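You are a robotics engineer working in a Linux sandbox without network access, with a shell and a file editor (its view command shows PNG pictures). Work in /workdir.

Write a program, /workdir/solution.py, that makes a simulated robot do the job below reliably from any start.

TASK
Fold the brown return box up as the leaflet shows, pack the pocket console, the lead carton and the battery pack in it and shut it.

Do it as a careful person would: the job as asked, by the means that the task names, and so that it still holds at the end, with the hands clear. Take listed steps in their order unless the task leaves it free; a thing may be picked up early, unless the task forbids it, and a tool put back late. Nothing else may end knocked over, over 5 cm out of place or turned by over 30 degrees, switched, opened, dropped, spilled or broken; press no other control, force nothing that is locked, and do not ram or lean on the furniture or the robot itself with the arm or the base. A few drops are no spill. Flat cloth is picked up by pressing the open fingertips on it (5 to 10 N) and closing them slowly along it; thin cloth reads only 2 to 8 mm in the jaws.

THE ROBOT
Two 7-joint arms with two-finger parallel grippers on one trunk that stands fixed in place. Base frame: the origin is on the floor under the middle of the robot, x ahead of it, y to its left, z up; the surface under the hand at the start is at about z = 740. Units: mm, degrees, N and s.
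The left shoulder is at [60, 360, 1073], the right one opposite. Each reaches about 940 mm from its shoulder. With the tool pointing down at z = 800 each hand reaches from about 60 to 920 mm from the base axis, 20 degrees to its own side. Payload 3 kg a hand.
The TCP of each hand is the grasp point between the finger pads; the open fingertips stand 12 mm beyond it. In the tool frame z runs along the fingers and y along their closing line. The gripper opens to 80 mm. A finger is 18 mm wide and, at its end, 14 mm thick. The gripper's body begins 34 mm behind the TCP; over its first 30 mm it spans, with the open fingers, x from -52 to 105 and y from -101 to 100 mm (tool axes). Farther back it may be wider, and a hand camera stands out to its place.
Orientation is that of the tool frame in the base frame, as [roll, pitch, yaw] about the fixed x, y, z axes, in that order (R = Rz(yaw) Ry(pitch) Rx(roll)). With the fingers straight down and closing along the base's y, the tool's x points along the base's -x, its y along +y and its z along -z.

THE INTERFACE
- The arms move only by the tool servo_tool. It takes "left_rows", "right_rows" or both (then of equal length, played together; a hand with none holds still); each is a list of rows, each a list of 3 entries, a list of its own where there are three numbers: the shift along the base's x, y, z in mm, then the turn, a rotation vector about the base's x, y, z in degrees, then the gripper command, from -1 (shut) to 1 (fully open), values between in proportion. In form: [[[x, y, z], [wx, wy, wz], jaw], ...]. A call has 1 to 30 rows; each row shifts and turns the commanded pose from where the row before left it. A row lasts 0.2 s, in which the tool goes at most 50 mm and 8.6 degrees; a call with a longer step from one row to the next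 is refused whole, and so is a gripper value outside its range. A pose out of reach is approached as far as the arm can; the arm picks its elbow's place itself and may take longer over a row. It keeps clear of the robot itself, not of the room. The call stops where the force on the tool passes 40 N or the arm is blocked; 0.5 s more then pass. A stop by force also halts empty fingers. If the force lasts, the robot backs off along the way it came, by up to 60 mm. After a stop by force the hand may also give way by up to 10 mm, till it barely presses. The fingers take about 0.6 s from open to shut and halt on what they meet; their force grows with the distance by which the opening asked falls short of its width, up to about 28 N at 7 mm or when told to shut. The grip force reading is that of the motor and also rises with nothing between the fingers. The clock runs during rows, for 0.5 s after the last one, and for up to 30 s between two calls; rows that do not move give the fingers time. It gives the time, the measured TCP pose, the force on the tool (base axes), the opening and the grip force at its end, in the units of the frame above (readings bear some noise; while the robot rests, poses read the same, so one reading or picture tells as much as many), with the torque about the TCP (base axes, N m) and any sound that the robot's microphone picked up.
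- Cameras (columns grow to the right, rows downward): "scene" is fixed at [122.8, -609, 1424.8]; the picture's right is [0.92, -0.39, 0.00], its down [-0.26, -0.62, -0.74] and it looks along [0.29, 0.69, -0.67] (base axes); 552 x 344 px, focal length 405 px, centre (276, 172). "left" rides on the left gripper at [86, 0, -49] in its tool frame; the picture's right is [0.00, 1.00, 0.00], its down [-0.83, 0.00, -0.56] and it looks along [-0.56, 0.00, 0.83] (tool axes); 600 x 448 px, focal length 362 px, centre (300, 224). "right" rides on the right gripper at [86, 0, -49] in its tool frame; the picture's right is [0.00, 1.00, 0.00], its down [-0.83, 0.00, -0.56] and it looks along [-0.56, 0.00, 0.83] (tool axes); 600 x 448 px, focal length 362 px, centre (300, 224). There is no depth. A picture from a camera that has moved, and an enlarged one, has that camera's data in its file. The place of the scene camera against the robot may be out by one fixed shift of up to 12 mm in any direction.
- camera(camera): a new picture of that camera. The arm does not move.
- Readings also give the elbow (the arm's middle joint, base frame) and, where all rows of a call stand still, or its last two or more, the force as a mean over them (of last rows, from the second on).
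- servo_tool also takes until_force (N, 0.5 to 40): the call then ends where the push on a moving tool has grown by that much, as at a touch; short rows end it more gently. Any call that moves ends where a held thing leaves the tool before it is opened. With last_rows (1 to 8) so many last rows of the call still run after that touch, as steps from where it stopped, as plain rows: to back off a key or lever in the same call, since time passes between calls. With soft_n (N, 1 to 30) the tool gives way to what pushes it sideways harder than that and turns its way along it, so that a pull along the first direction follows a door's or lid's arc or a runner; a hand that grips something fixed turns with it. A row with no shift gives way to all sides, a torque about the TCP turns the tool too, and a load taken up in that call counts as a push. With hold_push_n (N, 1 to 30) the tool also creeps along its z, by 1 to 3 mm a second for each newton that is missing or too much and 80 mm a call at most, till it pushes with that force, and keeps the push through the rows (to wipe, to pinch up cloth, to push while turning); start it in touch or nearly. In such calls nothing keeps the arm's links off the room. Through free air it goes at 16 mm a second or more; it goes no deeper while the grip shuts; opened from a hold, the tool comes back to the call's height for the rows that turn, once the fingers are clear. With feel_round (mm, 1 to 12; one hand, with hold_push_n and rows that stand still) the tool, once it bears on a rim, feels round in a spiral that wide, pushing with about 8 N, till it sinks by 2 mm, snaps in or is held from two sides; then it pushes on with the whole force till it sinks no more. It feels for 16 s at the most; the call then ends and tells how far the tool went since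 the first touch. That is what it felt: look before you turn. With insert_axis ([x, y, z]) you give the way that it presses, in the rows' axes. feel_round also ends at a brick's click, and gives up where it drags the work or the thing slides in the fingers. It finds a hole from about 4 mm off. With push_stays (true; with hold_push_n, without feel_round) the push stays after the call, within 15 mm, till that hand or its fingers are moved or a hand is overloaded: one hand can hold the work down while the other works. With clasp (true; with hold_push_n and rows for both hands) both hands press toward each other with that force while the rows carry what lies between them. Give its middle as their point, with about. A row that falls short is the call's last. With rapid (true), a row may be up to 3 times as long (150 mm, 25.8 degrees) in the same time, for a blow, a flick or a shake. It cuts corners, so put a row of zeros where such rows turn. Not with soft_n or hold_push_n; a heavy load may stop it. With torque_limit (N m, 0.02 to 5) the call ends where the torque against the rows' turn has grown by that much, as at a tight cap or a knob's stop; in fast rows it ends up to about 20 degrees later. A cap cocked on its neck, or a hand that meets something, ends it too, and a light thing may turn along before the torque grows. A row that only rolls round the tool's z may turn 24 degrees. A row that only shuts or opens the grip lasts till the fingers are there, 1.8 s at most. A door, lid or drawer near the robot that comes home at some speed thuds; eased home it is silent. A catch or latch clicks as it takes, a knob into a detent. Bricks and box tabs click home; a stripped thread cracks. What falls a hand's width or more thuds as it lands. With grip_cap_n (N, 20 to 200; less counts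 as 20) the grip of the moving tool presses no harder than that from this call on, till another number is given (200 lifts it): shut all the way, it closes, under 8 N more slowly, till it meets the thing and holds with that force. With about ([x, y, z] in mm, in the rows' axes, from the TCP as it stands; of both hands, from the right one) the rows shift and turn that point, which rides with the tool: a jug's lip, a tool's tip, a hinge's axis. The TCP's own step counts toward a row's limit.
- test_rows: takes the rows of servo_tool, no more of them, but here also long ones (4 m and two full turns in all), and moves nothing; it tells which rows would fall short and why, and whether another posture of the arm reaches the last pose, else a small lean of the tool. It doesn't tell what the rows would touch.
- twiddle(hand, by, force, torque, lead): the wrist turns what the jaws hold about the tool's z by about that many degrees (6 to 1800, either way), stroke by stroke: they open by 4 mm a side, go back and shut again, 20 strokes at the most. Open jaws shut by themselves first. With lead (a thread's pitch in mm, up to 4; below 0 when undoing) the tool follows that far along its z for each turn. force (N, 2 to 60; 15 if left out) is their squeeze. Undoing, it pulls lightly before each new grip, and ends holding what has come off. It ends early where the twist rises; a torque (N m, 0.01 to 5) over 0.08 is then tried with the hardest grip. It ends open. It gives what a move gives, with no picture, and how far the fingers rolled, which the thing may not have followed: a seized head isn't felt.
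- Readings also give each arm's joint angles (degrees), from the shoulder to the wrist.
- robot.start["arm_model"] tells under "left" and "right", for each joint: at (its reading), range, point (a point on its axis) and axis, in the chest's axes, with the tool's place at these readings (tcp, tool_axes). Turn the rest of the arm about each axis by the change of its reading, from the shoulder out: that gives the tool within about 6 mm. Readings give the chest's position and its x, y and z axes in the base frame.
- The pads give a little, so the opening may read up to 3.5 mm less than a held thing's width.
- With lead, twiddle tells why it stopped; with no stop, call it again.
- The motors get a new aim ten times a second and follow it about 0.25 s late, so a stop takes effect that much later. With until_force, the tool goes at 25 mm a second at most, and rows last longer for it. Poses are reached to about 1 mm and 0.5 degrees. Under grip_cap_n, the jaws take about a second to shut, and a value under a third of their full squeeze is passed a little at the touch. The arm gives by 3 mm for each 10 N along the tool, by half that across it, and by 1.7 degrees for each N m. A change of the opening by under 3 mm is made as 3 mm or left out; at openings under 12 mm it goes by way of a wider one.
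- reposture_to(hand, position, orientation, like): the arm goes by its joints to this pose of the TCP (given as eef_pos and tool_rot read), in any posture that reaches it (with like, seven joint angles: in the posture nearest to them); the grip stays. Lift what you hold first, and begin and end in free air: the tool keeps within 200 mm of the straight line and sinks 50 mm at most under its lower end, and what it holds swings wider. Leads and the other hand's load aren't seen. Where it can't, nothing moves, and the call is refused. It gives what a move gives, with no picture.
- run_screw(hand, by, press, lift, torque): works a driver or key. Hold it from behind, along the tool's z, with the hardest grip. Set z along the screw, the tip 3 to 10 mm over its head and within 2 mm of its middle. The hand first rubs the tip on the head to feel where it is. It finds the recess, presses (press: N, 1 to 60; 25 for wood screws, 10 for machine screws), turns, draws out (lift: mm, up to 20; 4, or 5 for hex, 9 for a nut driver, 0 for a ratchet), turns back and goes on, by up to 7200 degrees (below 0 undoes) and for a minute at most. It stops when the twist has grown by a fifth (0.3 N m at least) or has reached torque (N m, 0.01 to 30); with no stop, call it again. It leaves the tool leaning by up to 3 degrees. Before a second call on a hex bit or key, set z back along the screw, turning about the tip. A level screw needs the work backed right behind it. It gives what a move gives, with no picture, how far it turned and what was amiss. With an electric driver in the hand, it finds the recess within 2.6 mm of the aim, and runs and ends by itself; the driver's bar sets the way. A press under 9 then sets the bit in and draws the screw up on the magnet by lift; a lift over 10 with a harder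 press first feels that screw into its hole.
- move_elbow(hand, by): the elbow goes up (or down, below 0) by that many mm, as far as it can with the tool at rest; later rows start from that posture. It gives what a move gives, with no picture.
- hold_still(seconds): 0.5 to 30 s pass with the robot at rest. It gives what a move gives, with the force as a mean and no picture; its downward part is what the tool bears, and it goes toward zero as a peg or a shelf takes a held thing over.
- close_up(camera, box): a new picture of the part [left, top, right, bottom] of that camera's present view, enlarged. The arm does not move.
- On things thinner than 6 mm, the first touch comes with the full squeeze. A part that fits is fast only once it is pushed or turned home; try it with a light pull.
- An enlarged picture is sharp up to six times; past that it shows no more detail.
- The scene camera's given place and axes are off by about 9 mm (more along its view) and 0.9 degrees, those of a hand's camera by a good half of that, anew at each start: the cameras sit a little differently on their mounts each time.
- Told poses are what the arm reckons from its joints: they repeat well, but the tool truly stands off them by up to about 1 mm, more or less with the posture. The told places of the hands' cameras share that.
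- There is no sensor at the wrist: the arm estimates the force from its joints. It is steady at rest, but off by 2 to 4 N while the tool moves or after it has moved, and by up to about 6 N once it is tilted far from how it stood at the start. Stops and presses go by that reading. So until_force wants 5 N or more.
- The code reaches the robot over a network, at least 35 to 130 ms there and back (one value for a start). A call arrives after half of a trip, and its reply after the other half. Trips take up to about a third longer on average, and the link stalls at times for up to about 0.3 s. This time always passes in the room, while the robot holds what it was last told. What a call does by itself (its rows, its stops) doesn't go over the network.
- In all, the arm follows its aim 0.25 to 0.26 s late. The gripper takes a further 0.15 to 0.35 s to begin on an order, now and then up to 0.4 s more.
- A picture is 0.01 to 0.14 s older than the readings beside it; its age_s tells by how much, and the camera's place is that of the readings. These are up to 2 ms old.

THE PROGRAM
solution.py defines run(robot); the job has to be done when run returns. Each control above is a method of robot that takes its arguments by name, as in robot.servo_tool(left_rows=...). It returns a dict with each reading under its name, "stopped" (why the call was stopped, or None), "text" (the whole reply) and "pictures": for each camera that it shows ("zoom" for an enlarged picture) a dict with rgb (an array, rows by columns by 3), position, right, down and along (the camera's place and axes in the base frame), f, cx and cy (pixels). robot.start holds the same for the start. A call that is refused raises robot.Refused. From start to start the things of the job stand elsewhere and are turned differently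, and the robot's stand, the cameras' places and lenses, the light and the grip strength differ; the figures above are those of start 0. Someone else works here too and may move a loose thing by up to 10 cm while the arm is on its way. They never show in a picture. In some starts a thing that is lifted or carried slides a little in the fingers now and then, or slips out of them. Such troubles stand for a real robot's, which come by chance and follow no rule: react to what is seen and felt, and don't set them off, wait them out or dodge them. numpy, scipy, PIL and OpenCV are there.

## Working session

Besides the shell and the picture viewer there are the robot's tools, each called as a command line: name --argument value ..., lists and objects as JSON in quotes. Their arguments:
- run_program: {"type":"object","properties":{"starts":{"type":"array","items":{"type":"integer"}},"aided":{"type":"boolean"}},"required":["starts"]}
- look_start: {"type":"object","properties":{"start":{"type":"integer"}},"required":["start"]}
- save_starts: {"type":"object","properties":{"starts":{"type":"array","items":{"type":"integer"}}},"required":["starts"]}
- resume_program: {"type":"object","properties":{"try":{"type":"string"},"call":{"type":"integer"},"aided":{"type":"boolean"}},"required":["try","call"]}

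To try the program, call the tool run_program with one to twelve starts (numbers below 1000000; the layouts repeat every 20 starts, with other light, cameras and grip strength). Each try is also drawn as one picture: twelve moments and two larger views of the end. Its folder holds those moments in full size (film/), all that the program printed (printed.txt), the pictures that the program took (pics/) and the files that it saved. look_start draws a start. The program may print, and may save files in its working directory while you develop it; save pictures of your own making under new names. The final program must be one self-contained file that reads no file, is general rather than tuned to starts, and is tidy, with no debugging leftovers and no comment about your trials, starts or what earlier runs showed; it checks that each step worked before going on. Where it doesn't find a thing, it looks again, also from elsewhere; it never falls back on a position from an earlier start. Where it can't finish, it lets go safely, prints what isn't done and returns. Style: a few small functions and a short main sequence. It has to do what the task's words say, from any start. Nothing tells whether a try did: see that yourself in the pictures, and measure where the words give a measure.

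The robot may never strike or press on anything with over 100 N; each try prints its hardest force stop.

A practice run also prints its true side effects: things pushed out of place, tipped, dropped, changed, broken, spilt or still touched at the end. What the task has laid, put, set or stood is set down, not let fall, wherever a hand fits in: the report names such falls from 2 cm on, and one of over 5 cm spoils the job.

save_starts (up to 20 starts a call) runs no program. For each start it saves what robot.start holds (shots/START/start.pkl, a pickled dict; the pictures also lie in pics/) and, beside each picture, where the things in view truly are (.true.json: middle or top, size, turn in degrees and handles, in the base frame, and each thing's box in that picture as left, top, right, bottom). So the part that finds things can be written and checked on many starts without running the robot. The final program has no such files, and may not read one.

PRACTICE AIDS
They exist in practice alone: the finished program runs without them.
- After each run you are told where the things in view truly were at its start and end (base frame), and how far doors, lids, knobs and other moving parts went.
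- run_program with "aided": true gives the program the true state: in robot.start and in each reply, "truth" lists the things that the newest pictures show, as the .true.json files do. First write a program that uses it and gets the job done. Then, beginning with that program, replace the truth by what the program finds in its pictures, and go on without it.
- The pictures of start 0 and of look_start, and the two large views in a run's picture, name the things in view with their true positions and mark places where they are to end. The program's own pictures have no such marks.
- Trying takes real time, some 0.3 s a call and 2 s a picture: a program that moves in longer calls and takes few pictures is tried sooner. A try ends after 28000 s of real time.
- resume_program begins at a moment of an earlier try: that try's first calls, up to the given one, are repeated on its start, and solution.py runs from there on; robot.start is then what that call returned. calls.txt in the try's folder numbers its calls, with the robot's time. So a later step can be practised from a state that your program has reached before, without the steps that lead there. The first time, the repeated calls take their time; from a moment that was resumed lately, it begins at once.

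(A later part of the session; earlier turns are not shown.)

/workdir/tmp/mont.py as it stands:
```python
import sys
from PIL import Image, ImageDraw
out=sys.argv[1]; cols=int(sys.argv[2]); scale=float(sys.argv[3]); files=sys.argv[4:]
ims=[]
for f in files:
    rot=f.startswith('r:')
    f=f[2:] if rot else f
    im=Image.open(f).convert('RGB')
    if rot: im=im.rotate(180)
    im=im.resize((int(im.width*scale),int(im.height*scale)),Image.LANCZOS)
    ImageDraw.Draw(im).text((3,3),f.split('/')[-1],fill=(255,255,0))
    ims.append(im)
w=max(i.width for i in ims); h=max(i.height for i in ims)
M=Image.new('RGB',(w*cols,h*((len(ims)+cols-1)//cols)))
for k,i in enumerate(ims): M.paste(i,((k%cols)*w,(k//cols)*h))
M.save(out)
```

run_program --starts '[5]' --aided true

```text
start 5: the program ran to its end; ended at 27 s after 20 calls; force stops 0; side effects: none; picture: runs/051_start5/film.png
truly, at the start (base frame, mm): brown return box middle [469.0, 63.0, 741.0], turned -12.0 degrees; pocket console middle [431.0, -269.0, 757.0], turned -72.0 degrees; brown return box inside top [469.0, 65.0, 743.0], turned -12.0 degrees; lead carton middle [518.0, -245.0, 758.0], turned -79.0 degrees; battery pack middle [600.0, -223.0, 756.0], turned -69.0 degrees; order board middle [508.0, -248.0, 744.0], turned -75.0 degrees; brown return box front wall middle [448.0, -37.0, 741.0], turned to -0.0 degrees (shut 90.0, open 0.0); brown return box back wall middle [491.0, 163.0, 741.0], turned to -0.0 degrees (shut 90.0, open 0.0); brown return box right side middle [589.0, 38.0, 741.0], turned to 0.0 degrees (shut 90.0, open 0.0); brown return box wall top middle [442.0, -65.0, 741.0], turned to -0.0 degrees (shut 90.0, open 0.0); brown return box left side middle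 [350.0, 89.0, 741.0], turned to 0.0 degrees (shut 90.0, open 0.0); brown return box right front ear middle [567.0, -62.0, 741.0], turned to -0.0 degrees (shut 90.0, open 0.0); brown return box right back ear middle [610.0, 137.0, 741.0], turned to 0.0 degrees (shut 90.0, open 0.0); brown return box inner wall middle [436.0, -93.0, 741.0], turned to -0.0 degrees (shut 90.0, open 0.0); brown return box left front ear middle [328.0, -11.0, 741.0], turned to -0.0 degrees (shut 90.0, open 0.0); brown return box left back ear middle [371.0, 188.0, 741.0], turned to 0.0 degrees (shut 90.0, open 0.0)
truly, at the end (base frame, mm): brown return box middle [469.0, 63.0, 741.0], turned -12.0 degrees; pocket console middle [431.0, -269.0, 757.0], turned -72.0 degrees; brown return box inside top [469.0, 65.0, 743.0], turned -12.0 degrees; lead carton middle [518.0, -245.0, 758.0], turned -79.0 degrees; battery pack middle [600.0, -223.0, 756.0], turned -69.0 degrees; brown return box front wall middle [448.0, -37.0, 741.0], turned to -0.0 degrees (shut 90.0, open 0.0); brown return box wall top middle [442.0, -65.0, 741.0], turned to -0.0 degrees (shut 90.0, open 0.0); brown return box inner wall middle [436.0, -93.0, 741.0], turned to -0.0 degrees (shut 90.0, open 0.0); brown return box right front ear middle [567.0, -62.0, 741.0], turned to -0.0 degrees (shut 90.0, open 0.0); brown return box left front ear middle [328.0, -11.0, 741.0], turned to -0.0 degrees (shut 90.0, open 0.0); brown return box right side middle [589.0, 38.0, 741.0], turned to 0.0 degrees (shut 90.0, open 0.0); brown return box left side middle [350.0, 89.0, 741.0], turned to 0.0 degrees (shut 90.0, open 0.0); brown return box back wall middle [491.0, 163.0, 741.0], turned to -0.0 degrees (shut 90.0, open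 0.0); brown return box lid flap middle [530.0, 349.0, 741.0], turned to 0.0 degrees (shut 90.0, open 0.0); brown return box right back ear middle [610.0, 137.0, 741.0], turned to 0.0 degrees (shut 90.0, open 0.0); brown return box left back ear middle [371.0, 188.0, 741.0], turned to 0.0 degrees (shut 90.0, open 0.0)
truly, parts that move: brown return box front wall turns from 90 (shut) to 0 (open) degrees: -0 at the start, -0 to -0 on the way, -0 at the end; brown return box back wall turns from 90 (shut) to 0 (open) degrees: -0 at the start, -0 to -0 on the way, -0 at the end; brown return box right side turns from 90 (shut) to 0 (open) degrees: 0 at the start, 0 to 0 on the way, 0 at the end; brown return box wall top turns from 90 (shut) to 0 (open) degrees: -0 at the start, -0 to -0 on the way, -0 at the end; brown return box left side turns from 90 (shut) to 0 (open) degrees: 0 at the start, 0 to 0 on the way, 0 at the end; brown return box right front ear turns from 90 (shut) to 0 (open) degrees: -0 at the start, -0 to -0 on the way, -0 at the end; brown return box right back ear turns from 90 (shut) to 0 (open) degrees: 0 at the start, 0 to 0 on the way, 0 at the end; brown return box inner wall turns from 90 (shut) to 0 (open) degrees: -0 at the start, -0 to -0 on the way, -0 at the end
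```

run_program --starts '[0,3,10,14,22,36]' --aided true

```text
start 0: the program ran to its end; ended at 27 s after 20 calls; force stops 0; side effects: none; picture: runs/052_start0/film.png
truly, at the start (base frame, mm): brown return box middle [416.0, 124.0, 741.0], turned -13.0 degrees; pocket console middle [365.0, -288.0, 757.0], turned -9.0 degrees; brown return box inside top [417.0, 126.0, 743.0], turned -13.0 degrees; lead carton middle [384.0, -200.0, 758.0], turned -16.0 degrees; battery pack middle [403.0, -117.0, 756.0], turned -6.0 degrees; box leaflet middle [769.0, 80.0, 873.0], turned -90.0 degrees; order board middle [382.0, -209.0, 744.0], turned -12.0 degrees; brown return box right back ear middle [558.0, 196.0, 741.0], turned to 0.0 degrees (shut 90.0, open 0.0); brown return box right lid wing middle [570.0, 297.0, 741.0], turned to 0.0 degrees (shut 90.0, open 0.0); brown return box right side middle [536.0, 97.0, 741.0], turned to 0.0 degrees (shut 90.0, open 0.0); brown return box back wall middle [439.0, 224.0, 741.0], turned to -0.0 degrees (shut 90.0, open 0.0); brown return box lid middle [460.0, 318.0, 741.0], turned to 0.0 degrees (shut 90.0, open 0.0); brown return box inner wall middle [381.0, -32.0, 741.0], turned to -0.0 degrees (shut 90.0, open 0.0); brown return box right front ear middle [513.0, -3.0, 741.0], turned to -0.0 degrees (shut 90.0, open 0.0); brown return box wall top middle [388.0, -4.0, 741.0], turned to -0.0 degrees (shut 90.0, open 0.0); yellow cloth middle [749.0, -363.0, 766.0], its own corners [[750.0, -381.0, 741.0], [741.0, -258.0, 741.0], [727.0, -443.0, 755.0], [770.0, -477.0, 741.0]], 20% lying open
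truly, at the end (base frame, mm): brown return box middle [416.0, 124.0, 741.0], turned -13.0 degrees; pocket console middle [365.0, -288.0, 757.0], turned -9.0 degrees; brown return box inside top [417.0, 126.0, 743.0], turned -13.0 degrees; lead carton middle [384.0, -200.0, 758.0], turned -16.0 degrees; battery pack middle [403.0, -117.0, 756.0], turned -6.0 degrees; brown return box front wall middle [394.0, 24.0, 741.0], turned to -0.0 degrees (shut 90.0, open 0.0); brown return box wall top middle [388.0, -4.0, 741.0], turned to -0.0 degrees (shut 90.0, open 0.0); brown return box inner wall middle [381.0, -32.0, 741.0], turned to -0.0 degrees (shut 90.0, open 0.0); brown return box left front ear middle [275.0, 51.0, 741.0], turned to -0.0 degrees (shut 90.0, open 0.0); brown return box right front ear middle [513.0, -3.0, 741.0], turned to -0.0 degrees (shut 90.0, open 0.0); brown return box left side middle [297.0, 151.0, 741.0], turned to 0.0 degrees (shut 90.0, open 0.0); brown return box right side middle [536.0, 97.0, 741.0], turned to 0.0 degrees (shut 90.0, open 0.0); brown return box back wall middle [439.0, 224.0, 741.0], turned to -0.0 degrees (shut 90.0, open 0.0); brown return box lid flap middle [481.0, 409.0, 741.0], turned to 0.0 degrees (shut 90.0, open 0.0); brown return box left back ear middle [320.0, 250.0, 741.0], turned to 0.0 degrees (shut 90.0, open 0.0); brown return box right back ear middle [558.0, 196.0, 741.0], turned to 0.0 degrees (shut 90.0, open 0.0)
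truly, parts that move: brown return box right back ear turns from 90 (shut) to 0 (open) degrees: 0 at the start, 0 to 0 on the way, 0 at the end; brown return box right lid wing turns from 90 (shut) to 0 (open) degrees: 0 at the start, 0 to 0 on the way, 0 at the end; brown return box right side turns from 90 (shut) to 0 (open) degrees: 0 at the start, 0 to 0 on the way, 0 at the end; brown return box back wall turns from 90 (shut) to 0 (open) degrees: -0 at the start, -0 to -0 on the way, -0 at the end; brown return box lid turns from 90 (shut) to 0 (open) degrees: 0 at the start, 0 to 0 on the way, 0 at the end; brown return box inner wall turns from 90 (shut) to 0 (open) degrees: -0 at the start, -0 to -0 on the way, -0 at the end; brown return box right front ear turns from 90 (shut) to 0 (open) degrees: -0 at the start, -0 to -0 on the way, -0 at the end; brown return box wall top turns from 90 (shut) to 0 (open) degrees: -0 at the start, -0 to -0 on the way, -0 at the end

start 3: the program ran to its end; ended at 4 s after 6 calls; force stops 0; side effects: none; picture: runs/052_start3/film.png
truly, at the start (base frame, mm): brown return box middle [619.0, 244.0, 741.0], turned 4.0 degrees; pocket console middle [619.0, -87.0, 757.0], turned -141.0 degrees; brown return box inside top [619.0, 246.0, 743.0], turned 4.0 degrees; lead carton middle [671.0, -160.0, 758.0], turned -148.0 degrees; battery pack middle [721.0, -229.0, 756.0], turned -138.0 degrees; brown return box left side middle [497.0, 236.0, 741.0], turned to 0.0 degrees (shut 90.0, open 0.0); brown return box left front ear middle [504.0, 134.0, 741.0], turned to -0.0 degrees (shut 90.0, open 0.0); brown return box left back ear middle [491.0, 338.0, 741.0], turned to 0.0 degrees (shut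 90.0, open 0.0); brown return box front wall middle [626.0, 142.0, 741.0], turned to -0.0 degrees (shut 90.0, open 0.0); brown return box back wall middle [613.0, 346.0, 741.0], turned to -0.0 degrees (shut 90.0, open 0.0); order board middle [665.0, -152.0, 744.0], turned -144.0 degrees; brown return box wall top middle [628.0, 113.0, 741.0], turned to -0.0 degrees (shut 90.0, open 0.0); brown return box inner wall middle [630.0, 85.0, 741.0], turned to -0.0 degrees (shut 90.0, open 0.0); brown return box right side middle [741.0, 252.0, 741.0], turned to 0.0 degrees (shut 90.0, open 0.0); brown return box left lid wing middle [495.0, 439.0, 741.0], turned to 0.0 degrees (shut 90.0, open 0.0); brown return box lid middle [607.0, 443.0, 741.0], turned to 0.0 degrees (shut 90.0, open 0.0)
truly, at the end (base frame, mm): brown return box middle [619.0, 244.0, 741.0], turned 4.0 degrees; pocket console middle [619.0, -87.0, 757.0], turned -141.0 degrees; brown return box inside top [619.0, 246.0, 743.0], turned 4.0 degrees; lead carton middle [671.0, -160.0, 758.0], turned -148.0 degrees; battery pack middle [721.0, -229.0, 756.0], turned -138.0 degrees; brown return box left side middle [497.0, 236.0, 741.0], turned to 0.0 degrees (shut 90.0, open 0.0); brown return box left front ear middle [504.0, 134.0, 741.0], turned to -0.0 degrees (shut 90.0, open 0.0); brown return box left back ear middle [491.0, 338.0, 741.0], turned to 0.0 degrees (shut 90.0, open 0.0); brown return box front wall middle [626.0, 142.0, 741.0], turned to -0.0 degrees (shut 90.0, open 0.0); brown return box wall top middle [628.0, 113.0, 741.0], turned to -0.0 degrees (shut 90.0, open 0.0); order board middle [665.0, -152.0, 744.0], turned -144.0 degrees; brown return box inner wall middle [630.0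, 85.0, 741.0], turned to -0.0 degrees (shut 90.0, open 0.0); brown return box back wall middle [613.0, 346.0, 741.0], turned to -0.0 degrees (shut 90.0, open 0.0); brown return box left lid wing middle [495.0, 439.0, 741.0], turned to 0.0 degrees (shut 90.0, open 0.0); brown return box right side middle [741.0, 252.0, 741.0], turned to 0.0 degrees (shut 90.0, open 0.0); brown return box right front ear middle [748.0, 149.0, 741.0], turned to -0.0 degrees (shut 90.0, open 0.0)
truly, parts that move: brown return box left side turns from 90 (shut) to 0 (open) degrees: 0 at the start, 0 to 0 on the way, 0 at the end; brown return box left front ear turns from 90 (shut) to 0 (open) degrees: -0 at the start, -0 to -0 on the way, -0 at the end; brown return box left back ear turns from 90 (shut) to 0 (open) degrees: 0 at the start, 0 to 0 on the way, 0 at the end; brown return box front wall turns from 90 (shut) to 0 (open) degrees: -0 at the start, -0 to -0 on the way, -0 at the end; brown return box back wall turns from 90 (shut) to 0 (open) degrees: -0 at the start, -0 to -0 on the way, -0 at the end; brown return box wall top turns from 90 (shut) to 0 (open) degrees: -0 at the start, -0 to -0 on the way, -0 at the end; brown return box inner wall turns from 90 (shut) to 0 (open) degrees: -0 at the start, -0 to -0 on the way, -0 at the end; brown return box right side turns from 90 (shut) to 0 (open) degrees: 0 at the start, 0 to 0 on the way, 0 at the end

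start 10: the program ran to its end; ended at 25 s after 20 calls; force stops 0; side effects: none; picture: runs/052_start10/film.png
truly, at the start (base frame, mm): brown return box middle [516.0, 75.0, 741.0], turned -23.0 degrees; pocket console middle [592.0, -257.0, 757.0], turned 128.0 degrees; brown return box inside top [517.0, 76.0, 743.0], turned -23.0 degrees; lead carton middle [518.0, -309.0, 758.0], turned 121.0 degrees; battery pack middle [448.0, -357.0, 756.0], turned 131.0 degrees; order board middle [526.0, -303.0, 744.0], turned 125.0 degrees; brown return box left front ear middle [364.0, 28.0, 741.0], turned to -0.0 degrees (shut 90.0, open 0.0); brown return box left side middle [404.0, 122.0, 741.0], turned to 0.0 degrees (shut 90.0, open 0.0); brown return box front wall middle [476.0, -19.0, 741.0], turned to -0.0 degrees (shut 90.0, open 0.0); brown return box wall top middle [465.0, -46.0, 741.0], turned to -0.0 degrees (shut 90.0, open 0.0); brown return box inner wall middle [454.0, -72.0, 741.0], turned to -0.0 degrees (shut 90.0, open 0.0); brown return box left back ear middle [444.0, 216.0, 741.0], turned to 0.0 degrees (shut 90.0, open 0.0); red power lead middle [626.0, -624.0, 743.0]; brown return box back wall middle [556.0, 169.0, 741.0], turned to -0.0 degrees (shut 90.0, open 0.0); brown return box right front ear middle [589.0, -67.0, 741.0], turned to -0.0 degrees (shut 90.0, open 0.0); brown return box right side middle [629.0, 27.0, 741.0], turned to 0.0 degrees (shut 90.0, open 0.0)
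truly, at the end (base frame, mm): brown return box middle [516.0, 75.0, 741.0], turned -23.0 degrees; brown return box inside top [517.0, 76.0, 743.0], turned -23.0 degrees; brown return box front wall middle [476.0, -19.0, 741.0], turned to -0.0 degrees (shut 90.0, open 0.0); brown return box wall top middle [465.0, -46.0, 741.0], turned to -0.0 degrees (shut 90.0, open 0.0); brown return box inner wall middle [454.0, -72.0, 741.0], turned to -0.0 degrees (shut 90.0, open 0.0); brown return box left front ear middle [364.0, 28.0, 741.0], turned to -0.0 degrees (shut 90.0, open 0.0); brown return box right front ear middle [589.0, -67.0, 741.0], turned to -0.0 degrees (shut 90.0, open 0.0); brown return box left side middle [404.0, 122.0, 741.0], turned to 0.0 degrees (shut 90.0, open 0.0); brown return box right side middle [629.0, 27.0, 741.0], turned to 0.0 degrees (shut 90.0, open 0.0); brown return box back wall middle [556.0, 169.0, 741.0], turned to -0.0 degrees (shut 90.0, open 0.0); brown return box lid flap middle [630.0, 343.0, 741.0], turned to 0.0 degrees (shut 90.0, open 0.0); brown return box left back ear middle [444.0, 216.0, 741.0], turned to 0.0 degrees (shut 90.0, open 0.0); brown return box right back ear middle [668.0, 121.0, 741.0], turned to 0.0 degrees (shut 90.0, open 0.0); brown return box lid middle [594.0, 258.0, 741.0], turned to 0.0 degrees (shut 90.0, open 0.0); brown return box left lid wing middle [492.0, 305.0, 741.0], turned to 0.0 degrees (shut 90.0, open 0.0); brown return box right lid wing middle [698.0, 218.0, 741.0], turned to 0.0 degrees (shut 90.0, open 0.0)
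truly, parts that move: brown return box left front ear turns from 90 (shut) to 0 (open) degrees: -0 at the start, -0 to -0 on the way, -0 at the end; brown return box left side turns from 90 (shut) to 0 (open) degrees: 0 at the start, 0 to 0 on the way, 0 at the end; brown return box front wall turns from 90 (shut) to 0 (open) degrees: -0 at the start, -0 to -0 on the way, -0 at the end; brown return box wall top turns from 90 (shut) to 0 (open) degrees: -0 at the start, -0 to -0 on the way, -0 at the end; brown return box inner wall turns from 90 (shut) to 0 (open) degrees: -0 at the start, -0 to -0 on the way, -0 at the end; brown return box left back ear turns from 90 (shut) to 0 (open) degrees: 0 at the start, 0 to 0 on the way, 0 at the end; brown return box back wall turns from 90 (shut) to 0 (open) degrees: -0 at the start, -0 to -0 on the way, -0 at the end; brown return box right front ear turns from 90 (shut) to 0 (open) degrees: -0 at the start, -0 to -0 on the way, -0 at the end

start 14: the program ran to its end; ended at 24 s after 20 calls; force stops 0; side effects: none; picture: runs/052_start14/film.png
truly, at the start (base frame, mm): brown return box middle [445.0, 69.0, 741.0], turned 27.0 degrees; pocket console middle [549.0, -270.0, 757.0], turned -177.0 degrees; brown return box inside top [444.0, 71.0, 743.0], turned 27.0 degrees; lead carton middle [549.0, -360.0, 758.0], turned 176.0 degrees; battery pack middle [549.0, -445.0, 756.0], turned -174.0 degrees; box leaflet middle [731.0, 131.0, 873.0], turned -87.0 degrees; order board middle [549.0, -350.0, 744.0], turned -180.0 degrees; brown return box right front ear middle [600.0, 32.0, 741.0], turned to -0.0 degrees (shut 90.0, open 0.0); brown return box right side middle [554.0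, 124.0, 741.0], turned to 0.0 degrees (shut 90.0, open 0.0); brown return box wall top middle [504.0, -48.0, 741.0], turned to -0.0 degrees (shut 90.0, open 0.0); brown return box front wall middle [491.0, -22.0, 741.0], turned to -0.0 degrees (shut 90.0, open 0.0); brown return box inner wall middle [517.0, -73.0, 741.0], turned to -0.0 degrees (shut 90.0, open 0.0); brown return box right back ear middle [508.0, 215.0, 741.0], turned to 0.0 degrees (shut 90.0, open 0.0); yellow cloth middle [749.0, -413.0, 766.0], its own corners [[750.0, -431.0, 741.0], [741.0, -308.0, 741.0], [727.0, -493.0, 755.0], [770.0, -527.0, 741.0]], 20% lying open; brown return box left front ear middle [382.0, -77.0, 741.0], turned to -0.0 degrees (shut 90.0, open 0.0); red power lead middle [577.0, -624.0, 743.0]
truly, at the end (base frame, mm): brown return box middle [445.0, 69.0, 741.0], turned 27.0 degrees; pocket console middle [549.0, -270.0, 757.0], turned -177.0 degrees; brown return box inside top [444.0, 71.0, 743.0], turned 27.0 degrees; lead carton middle [549.0, -360.0, 758.0], turned 176.0 degrees; battery pack middle [549.0, -445.0, 756.0], turned -174.0 degrees; brown return box front wall middle [491.0, -22.0, 741.0], turned to -0.0 degrees (shut 90.0, open 0.0); brown return box wall top middle [504.0, -48.0, 741.0], turned to -0.0 degrees (shut 90.0, open 0.0); brown return box inner wall middle [517.0, -73.0, 741.0], turned to -0.0 degrees (shut 90.0, open 0.0); brown return box left front ear middle [382.0, -77.0, 741.0], turned to -0.0 degrees (shut 90.0, open 0.0); brown return box right front ear middle [600.0, 32.0, 741.0], turned to -0.0 degrees (shut 90.0, open 0.0); brown return box left side middle [336.0, 14.0, 741.0], turned to 0.0 degrees (shut 90.0, open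 0.0); brown return box right side middle [554.0, 124.0, 741.0], turned to 0.0 degrees (shut 90.0, open 0.0); brown return box back wall middle [399.0, 161.0, 741.0], turned to -0.0 degrees (shut 90.0, open 0.0); box leaflet middle [731.0, 131.0, 873.0], turned -87.0 degrees; brown return box lid flap middle [314.0, 330.0, 741.0], turned to 0.0 degrees (shut 90.0, open 0.0); brown return box left back ear middle [290.0, 105.0, 741.0], turned to 0.0 degrees (shut 90.0, open 0.0)
truly, parts that move: brown return box right front ear turns from 90 (shut) to 0 (open) degrees: -0 at the start, -0 to -0 on the way, -0 at the end; brown return box right side turns from 90 (shut) to 0 (open) degrees: 0 at the start, 0 to 0 on the way, 0 at the end; brown return box wall top turns from 90 (shut) to 0 (open) degrees: -0 at the start, -0 to -0 on the way, -0 at the end; brown return box front wall turns from 90 (shut) to 0 (open) degrees: -0 at the start, -0 to -0 on the way, -0 at the end; brown return box inner wall turns from 90 (shut) to 0 (open) degrees: -0 at the start, -0 to -0 on the way, -0 at the end; brown return box right back ear turns from 90 (shut) to 0 (open) degrees: 0 at the start, 0 to 0 on the way, 0 at the end; brown return box left front ear turns from 90 (shut) to 0 (open) degrees: -0 at the start, -0 to -0 on the way, -0 at the end; brown return box back wall turns from 90 (shut) to 0 (open) degrees: -0 at the start, -0 to -0 on the way, -0 at the end

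start 22: the program ran to its end; ended at 4 s after 6 calls; force stops 0; side effects: none; picture: runs/052_start22/film.png
truly, at the start (base frame, mm): brown return box middle [587.0, 222.0, 741.0], turned 57.0 degrees; pocket console middle [600.0, -65.0, 757.0], turned 177.0 degrees; brown return box inside top [586.0, 223.0, 743.0], turned 57.0 degrees; lead carton middle [591.0, -154.0, 758.0], turned 170.0 degrees; battery pack middle [582.0, -239.0, 756.0], turned 180.0 degrees; order board middle [592.0, -145.0, 744.0], turned 174.0 degrees; brown return box back wall middle [502.0, 278.0, 741.0], turned to -0.0 degrees (shut 90.0, open 0.0); brown return box left back ear middle [435.0, 176.0, 741.0], turned to 0.0 degrees (shut 90.0, open 0.0); red power lead middle [677.0, -424.0, 743.0]; brown return box left side middle [520.0, 120.0, 741.0], turned to 0.0 degrees (shut 90.0, open 0.0); brown return box left lid wing middle [357.0, 240.0, 741.0], turned to 0.0 degrees (shut 90.0, open 0.0); brown return box lid middle [421.0, 331.0, 741.0], turned to -0.0 degrees (shut 90.0, open 0.0); brown return box right back ear middle [569.0, 380.0, 741.0], turned to 0.0 degrees (shut 90.0, open 0.0); red power plug middle [790.0, -400.0, 746.0], turned -90.0 degrees; brown return box right lid wing middle [479.0, 426.0, 741.0], turned to 0.0 degrees (shut 90.0, open 0.0); brown return box right side middle [654.0, 324.0, 741.0], turned to -0.0 degrees (shut 90.0, open 0.0)
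truly, at the end (base frame, mm): brown return box middle [587.0, 222.0, 741.0], turned 57.0 degrees; pocket console middle [600.0, -65.0, 757.0], turned 177.0 degrees; brown return box inside top [586.0, 223.0, 743.0], turned 57.0 degrees; lead carton middle [591.0, -154.0, 758.0], turned 170.0 degrees; battery pack middle [582.0, -239.0, 756.0], turned 180.0 degrees; brown return box left back ear middle [435.0, 176.0, 741.0], turned to 0.0 degrees (shut 90.0, open 0.0); brown return box back wall middle [502.0, 278.0, 741.0], turned to -0.0 degrees (shut 90.0, open 0.0); brown return box left side middle [520.0, 120.0, 741.0], turned to 0.0 degrees (shut 90.0, open 0.0); order board middle [592.0, -145.0, 744.0], turned 174.0 degrees; brown return box left lid wing middle [357.0, 240.0, 741.0], turned to 0.0 degrees (shut 90.0, open 0.0); brown return box lid middle [421.0, 331.0, 741.0], turned to -0.0 degrees (shut 90.0, open 0.0); brown return box left front ear middle [606.0, 64.0, 741.0], turned to -0.0 degrees (shut 90.0, open 0.0); brown return box front wall middle [673.0, 166.0, 741.0], turned to -0.0 degrees (shut 90.0, open 0.0); brown return box right back ear middle [569.0, 380.0, 741.0], turned to 0.0 degrees (shut 90.0, open 0.0); brown return box right side middle [654.0, 324.0, 741.0], turned to -0.0 degrees (shut 90.0, open 0.0); brown return box wall top middle [697.0, 150.0, 741.0], turned to -0.0 degrees (shut 90.0, open 0.0)
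truly, parts that move: brown return box back wall turns from 90 (shut) to 0 (open) degrees: -0 at the start, -0 to -0 on the way, -0 at the end; brown return box left back ear turns from 90 (shut) to 0 (open) degrees: 0 at the start, 0 to 0 on the way, 0 at the end; brown return box left side turns from 90 (shut) to 0 (open) degrees: 0 at the start, 0 to 0 on the way, 0 at the end; brown return box left lid wing turns from 90 (shut) to 0 (open) degrees: 0 at the start, 0 to 0 on the way, 0 at the end; brown return box lid turns from 90 (shut) to 0 (open) degrees: -0 at the start, -0 to -0 on the way, -0 at the end; brown return box right back ear turns from 90 (shut) to 0 (open) degrees: 0 at the start, 0 to 0 on the way, 0 at the end; brown return box right lid wing turns from 90 (shut) to 0 (open) degrees: 0 at the start, 0 to 0 on the way, 0 at the end; brown return box right side turns from 90 (shut) to 0 (open) degrees: -0 at the start, -0 to -0 on the way, -0 at the end

start 36: the program ran to its end; ended at 24 s after 20 calls; force stops 0; side effects: none; picture: runs/052_start36/film.png
truly, at the start (base frame, mm): brown return box middle [474.0, 181.0, 741.0], turned 23.0 degrees; pocket console middle [527.0, -152.0, 757.0], turned -179.0 degrees; brown return box inside top [474.0, 182.0, 743.0], turned 23.0 degrees; lead carton middle [525.0, -242.0, 758.0], turned 174.0 degrees; battery pack middle [522.0, -327.0, 756.0], turned -176.0 degrees; order board middle [525.0, -232.0, 744.0], turned 178.0 degrees; brown return box right side middle [586.0, 229.0, 741.0], turned to 0.0 degrees (shut 90.0, open 0.0); brown return box front wall middle [515.0, 87.0, 741.0], turned to -0.0 degrees (shut 90.0, open 0.0); brown return box back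 wall middle [434.0, 274.0, 741.0], turned to -0.0 degrees (shut 90.0, open 0.0); brown return box wall top middle [527.0, 60.0, 741.0], turned to -0.0 degrees (shut 90.0, open 0.0); brown return box right back ear middle [546.0, 323.0, 741.0], turned to 0.0 degrees (shut 90.0, open 0.0); brown return box right front ear middle [627.0, 135.0, 741.0], turned to -0.0 degrees (shut 90.0, open 0.0); brown return box inner wall middle [538.0, 34.0, 741.0], turned to -0.0 degrees (shut 90.0, open 0.0); yellow cloth middle [749.0, -314.0, 766.0], its own corners [[750.0, -332.0, 741.0], [741.0, -208.0, 741.0], [727.0, -393.0, 755.0], [770.0, -427.0, 741.0]], 20% lying open; red power lead middle [576.0, -524.0, 743.0]; brown return box left back ear middle [322.0, 225.0, 741.0], turned to 0.0 degrees (shut 90.0, open 0.0)
truly, at the end (base frame, mm): brown return box middle [474.0, 181.0, 741.0], turned 23.0 degrees; pocket console middle [527.0, -152.0, 757.0], turned -179.0 degrees; brown return box inside top [474.0, 182.0, 743.0], turned 23.0 degrees; lead carton middle [525.0, -242.0, 758.0], turned 174.0 degrees; battery pack middle [522.0, -327.0, 756.0], turned -176.0 degrees; brown return box front wall middle [515.0, 87.0, 741.0], turned to -0.0 degrees (shut 90.0, open 0.0); brown return box wall top middle [527.0, 60.0, 741.0], turned to -0.0 degrees (shut 90.0, open 0.0); brown return box inner wall middle [538.0, 34.0, 741.0], turned to -0.0 degrees (shut 90.0, open 0.0); brown return box left front ear middle [403.0, 38.0, 741.0], turned to -0.0 degrees (shut 90.0, open 0.0); brown return box right front ear middle [627.0, 135.0, 741.0], turned to -0.0 degrees (shut 90.0, open 0.0); brown return box left side middle [362.0, 132.0, 741.0], turned to 0.0 degrees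 (shut 90.0, open 0.0); brown return box right side middle [586.0, 229.0, 741.0], turned to 0.0 degrees (shut 90.0, open 0.0); brown return box back wall middle [434.0, 274.0, 741.0], turned to -0.0 degrees (shut 90.0, open 0.0); brown return box lid flap middle [358.0, 448.0, 741.0], turned to 0.0 degrees (shut 90.0, open 0.0); brown return box left back ear middle [322.0, 225.0, 741.0], turned to 0.0 degrees (shut 90.0, open 0.0); brown return box right back ear middle [546.0, 323.0, 741.0], turned to 0.0 degrees (shut 90.0, open 0.0)
truly, parts that move: brown return box right side turns from 90 (shut) to 0 (open) degrees: 0 at the start, 0 to 0 on the way, 0 at the end; brown return box front wall turns from 90 (shut) to 0 (open) degrees: -0 at the start, -0 to -0 on the way, -0 at the end; brown return box back wall turns from 90 (shut) to 0 (open) degrees: -0 at the start, -0 to -0 on the way, -0 at the end; brown return box wall top turns from 90 (shut) to 0 (open) degrees: -0 at the start, -0 to -0 on the way, -0 at the end; brown return box right back ear turns from 90 (shut) to 0 (open) degrees: 0 at the start, 0 to 0 on the way, 0 at the end; brown return box right front ear turns from 90 (shut) to 0 (open) degrees: -0 at the start, -0 to -0 on the way, -0 at the end; brown return box inner wall turns from 90 (shut) to 0 (open) degrees: -0 at the start, -0 to -0 on the way, -0 at the end; brown return box left back ear turns from 90 (shut) to 0 (open) degrees: 0 at the start, 0 to 0 on the way, 0 at the end
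```

```bash
cd /workdir && ls runs/052_start0/pics runs/052_start22/pics && python3 tmp/mont.py tmp/m.png 4 0.62 $(ls runs/052_start0/pics/*.png | grep -v scene) 
```

```text
runs/052_start0/pics:
000_left.json
000_left.png
000_right.json
000_right.png
000_scene.json
000_scene.png
002_left.json
002_left.png
003_right.json
003_right.png
005_left.json
005_left.png
006_right.json
006_right.png
010_left.json
010_left.png
013_left.json
013_left.png
015_left.json
015_left.png
019_right.json
019_right.png
022_right.json
022_right.png
024_right.json
024_right.png

runs/052_start22/pics:
000_left.json
000_left.png
000_right.json
000_right.png
000_scene.json
000_scene.png
002_left.json
002_left.png
003_right.json
003_right.png
005_left.json
005_left.png
006_right.json
006_right.png
```

View /workdir/tmp/m.png

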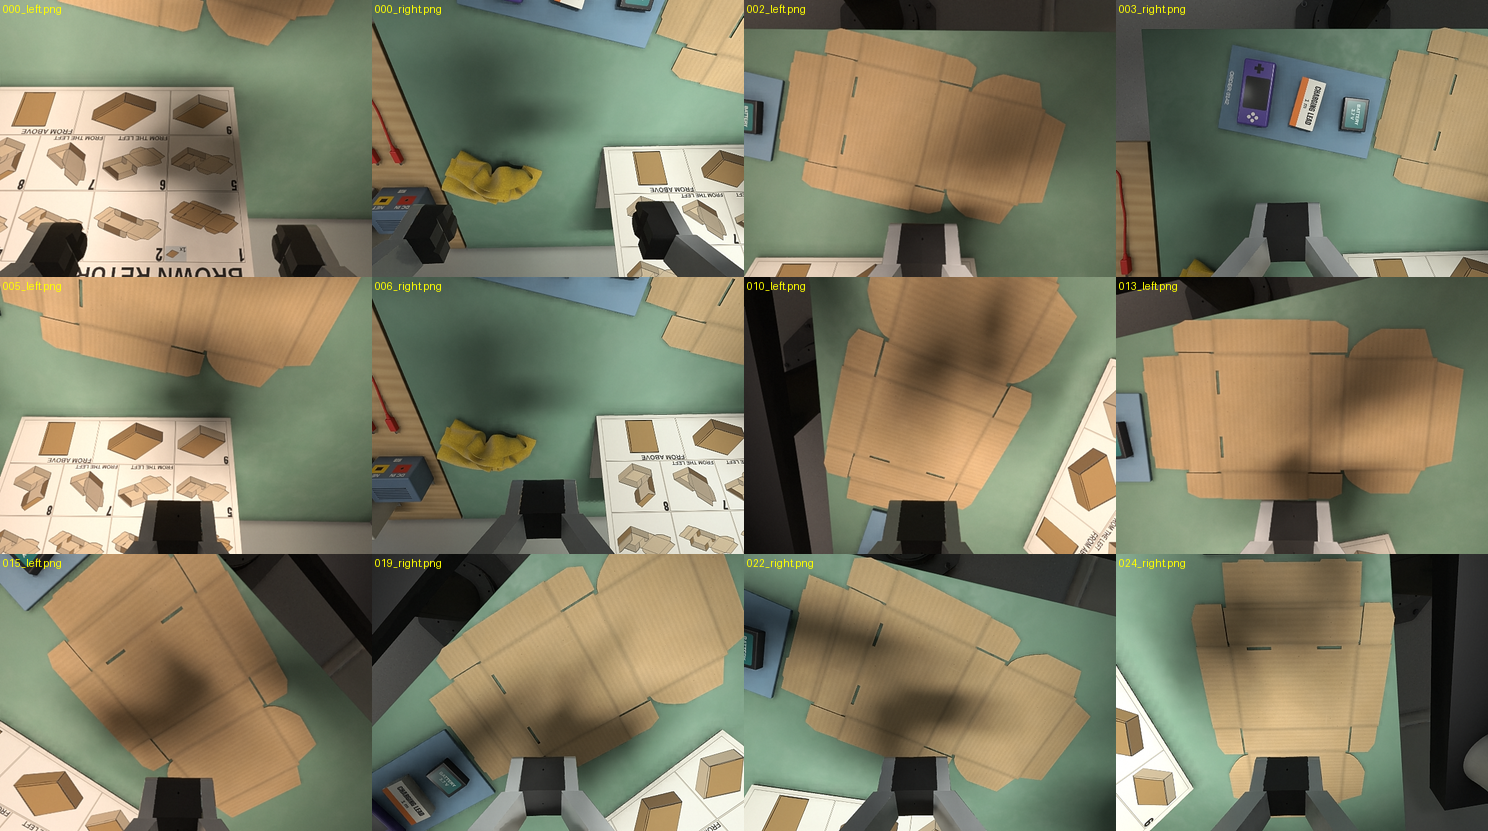

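```bash
cd /workdir && cat > tmp/col.py <<'E'
import pickle,glob,numpy as np,cv2
out=[]
for d in sorted(glob.glob('runs/05[12]_*')):
    shots,T=pickle.load(open(d+'/shots.pkl','rb'))
    row=[]
    for hand in ('left','right'):
        H=np.zeros((200,200))
        ts=[]
        for s in shots:
            if s['hand']==hand and s['tag']=='survey':
                rgb=cv2.GaussianBlur(s['pic']['rgb'].astype('f4'),(0,0),.8)+4
                t=np.log(rgb[...,[0,2]]/rgb[...,1:2]); ts.append(t[rgb[...,1]>35])
        t=np.concatenate(ts)
        g=t[(t[:,0]<-.08)&(t[:,1]<.03)]; m=np.median(g,0)
        H=np.histogram2d(t[:,1]-m[1],t[:,0]-m[0],200,[[-1,1],[-.7,1.3]])[0]
        im=cv2.applyColorMap(np.clip(np.log1p(H)*30,0,255).astype('u1'),cv2.COLORMAP_INFERNO)
        im[100,::2]=90; im[::2,70]=90; im[::2,120]=60; im[50,::2]=60; im[150,::2]=60
        cv2.putText(im,f'{d[9:]} {m[0]:.2f} {m[1]:.2f}',(2,12),0,.4,(255,255,255)); row.append(im)
    out.append(np.vstack(row))
cv2.imwrite('tmp/m.png',np.hstack(out))
E
python3 tmp/col.py
```

```text
(no output)
```

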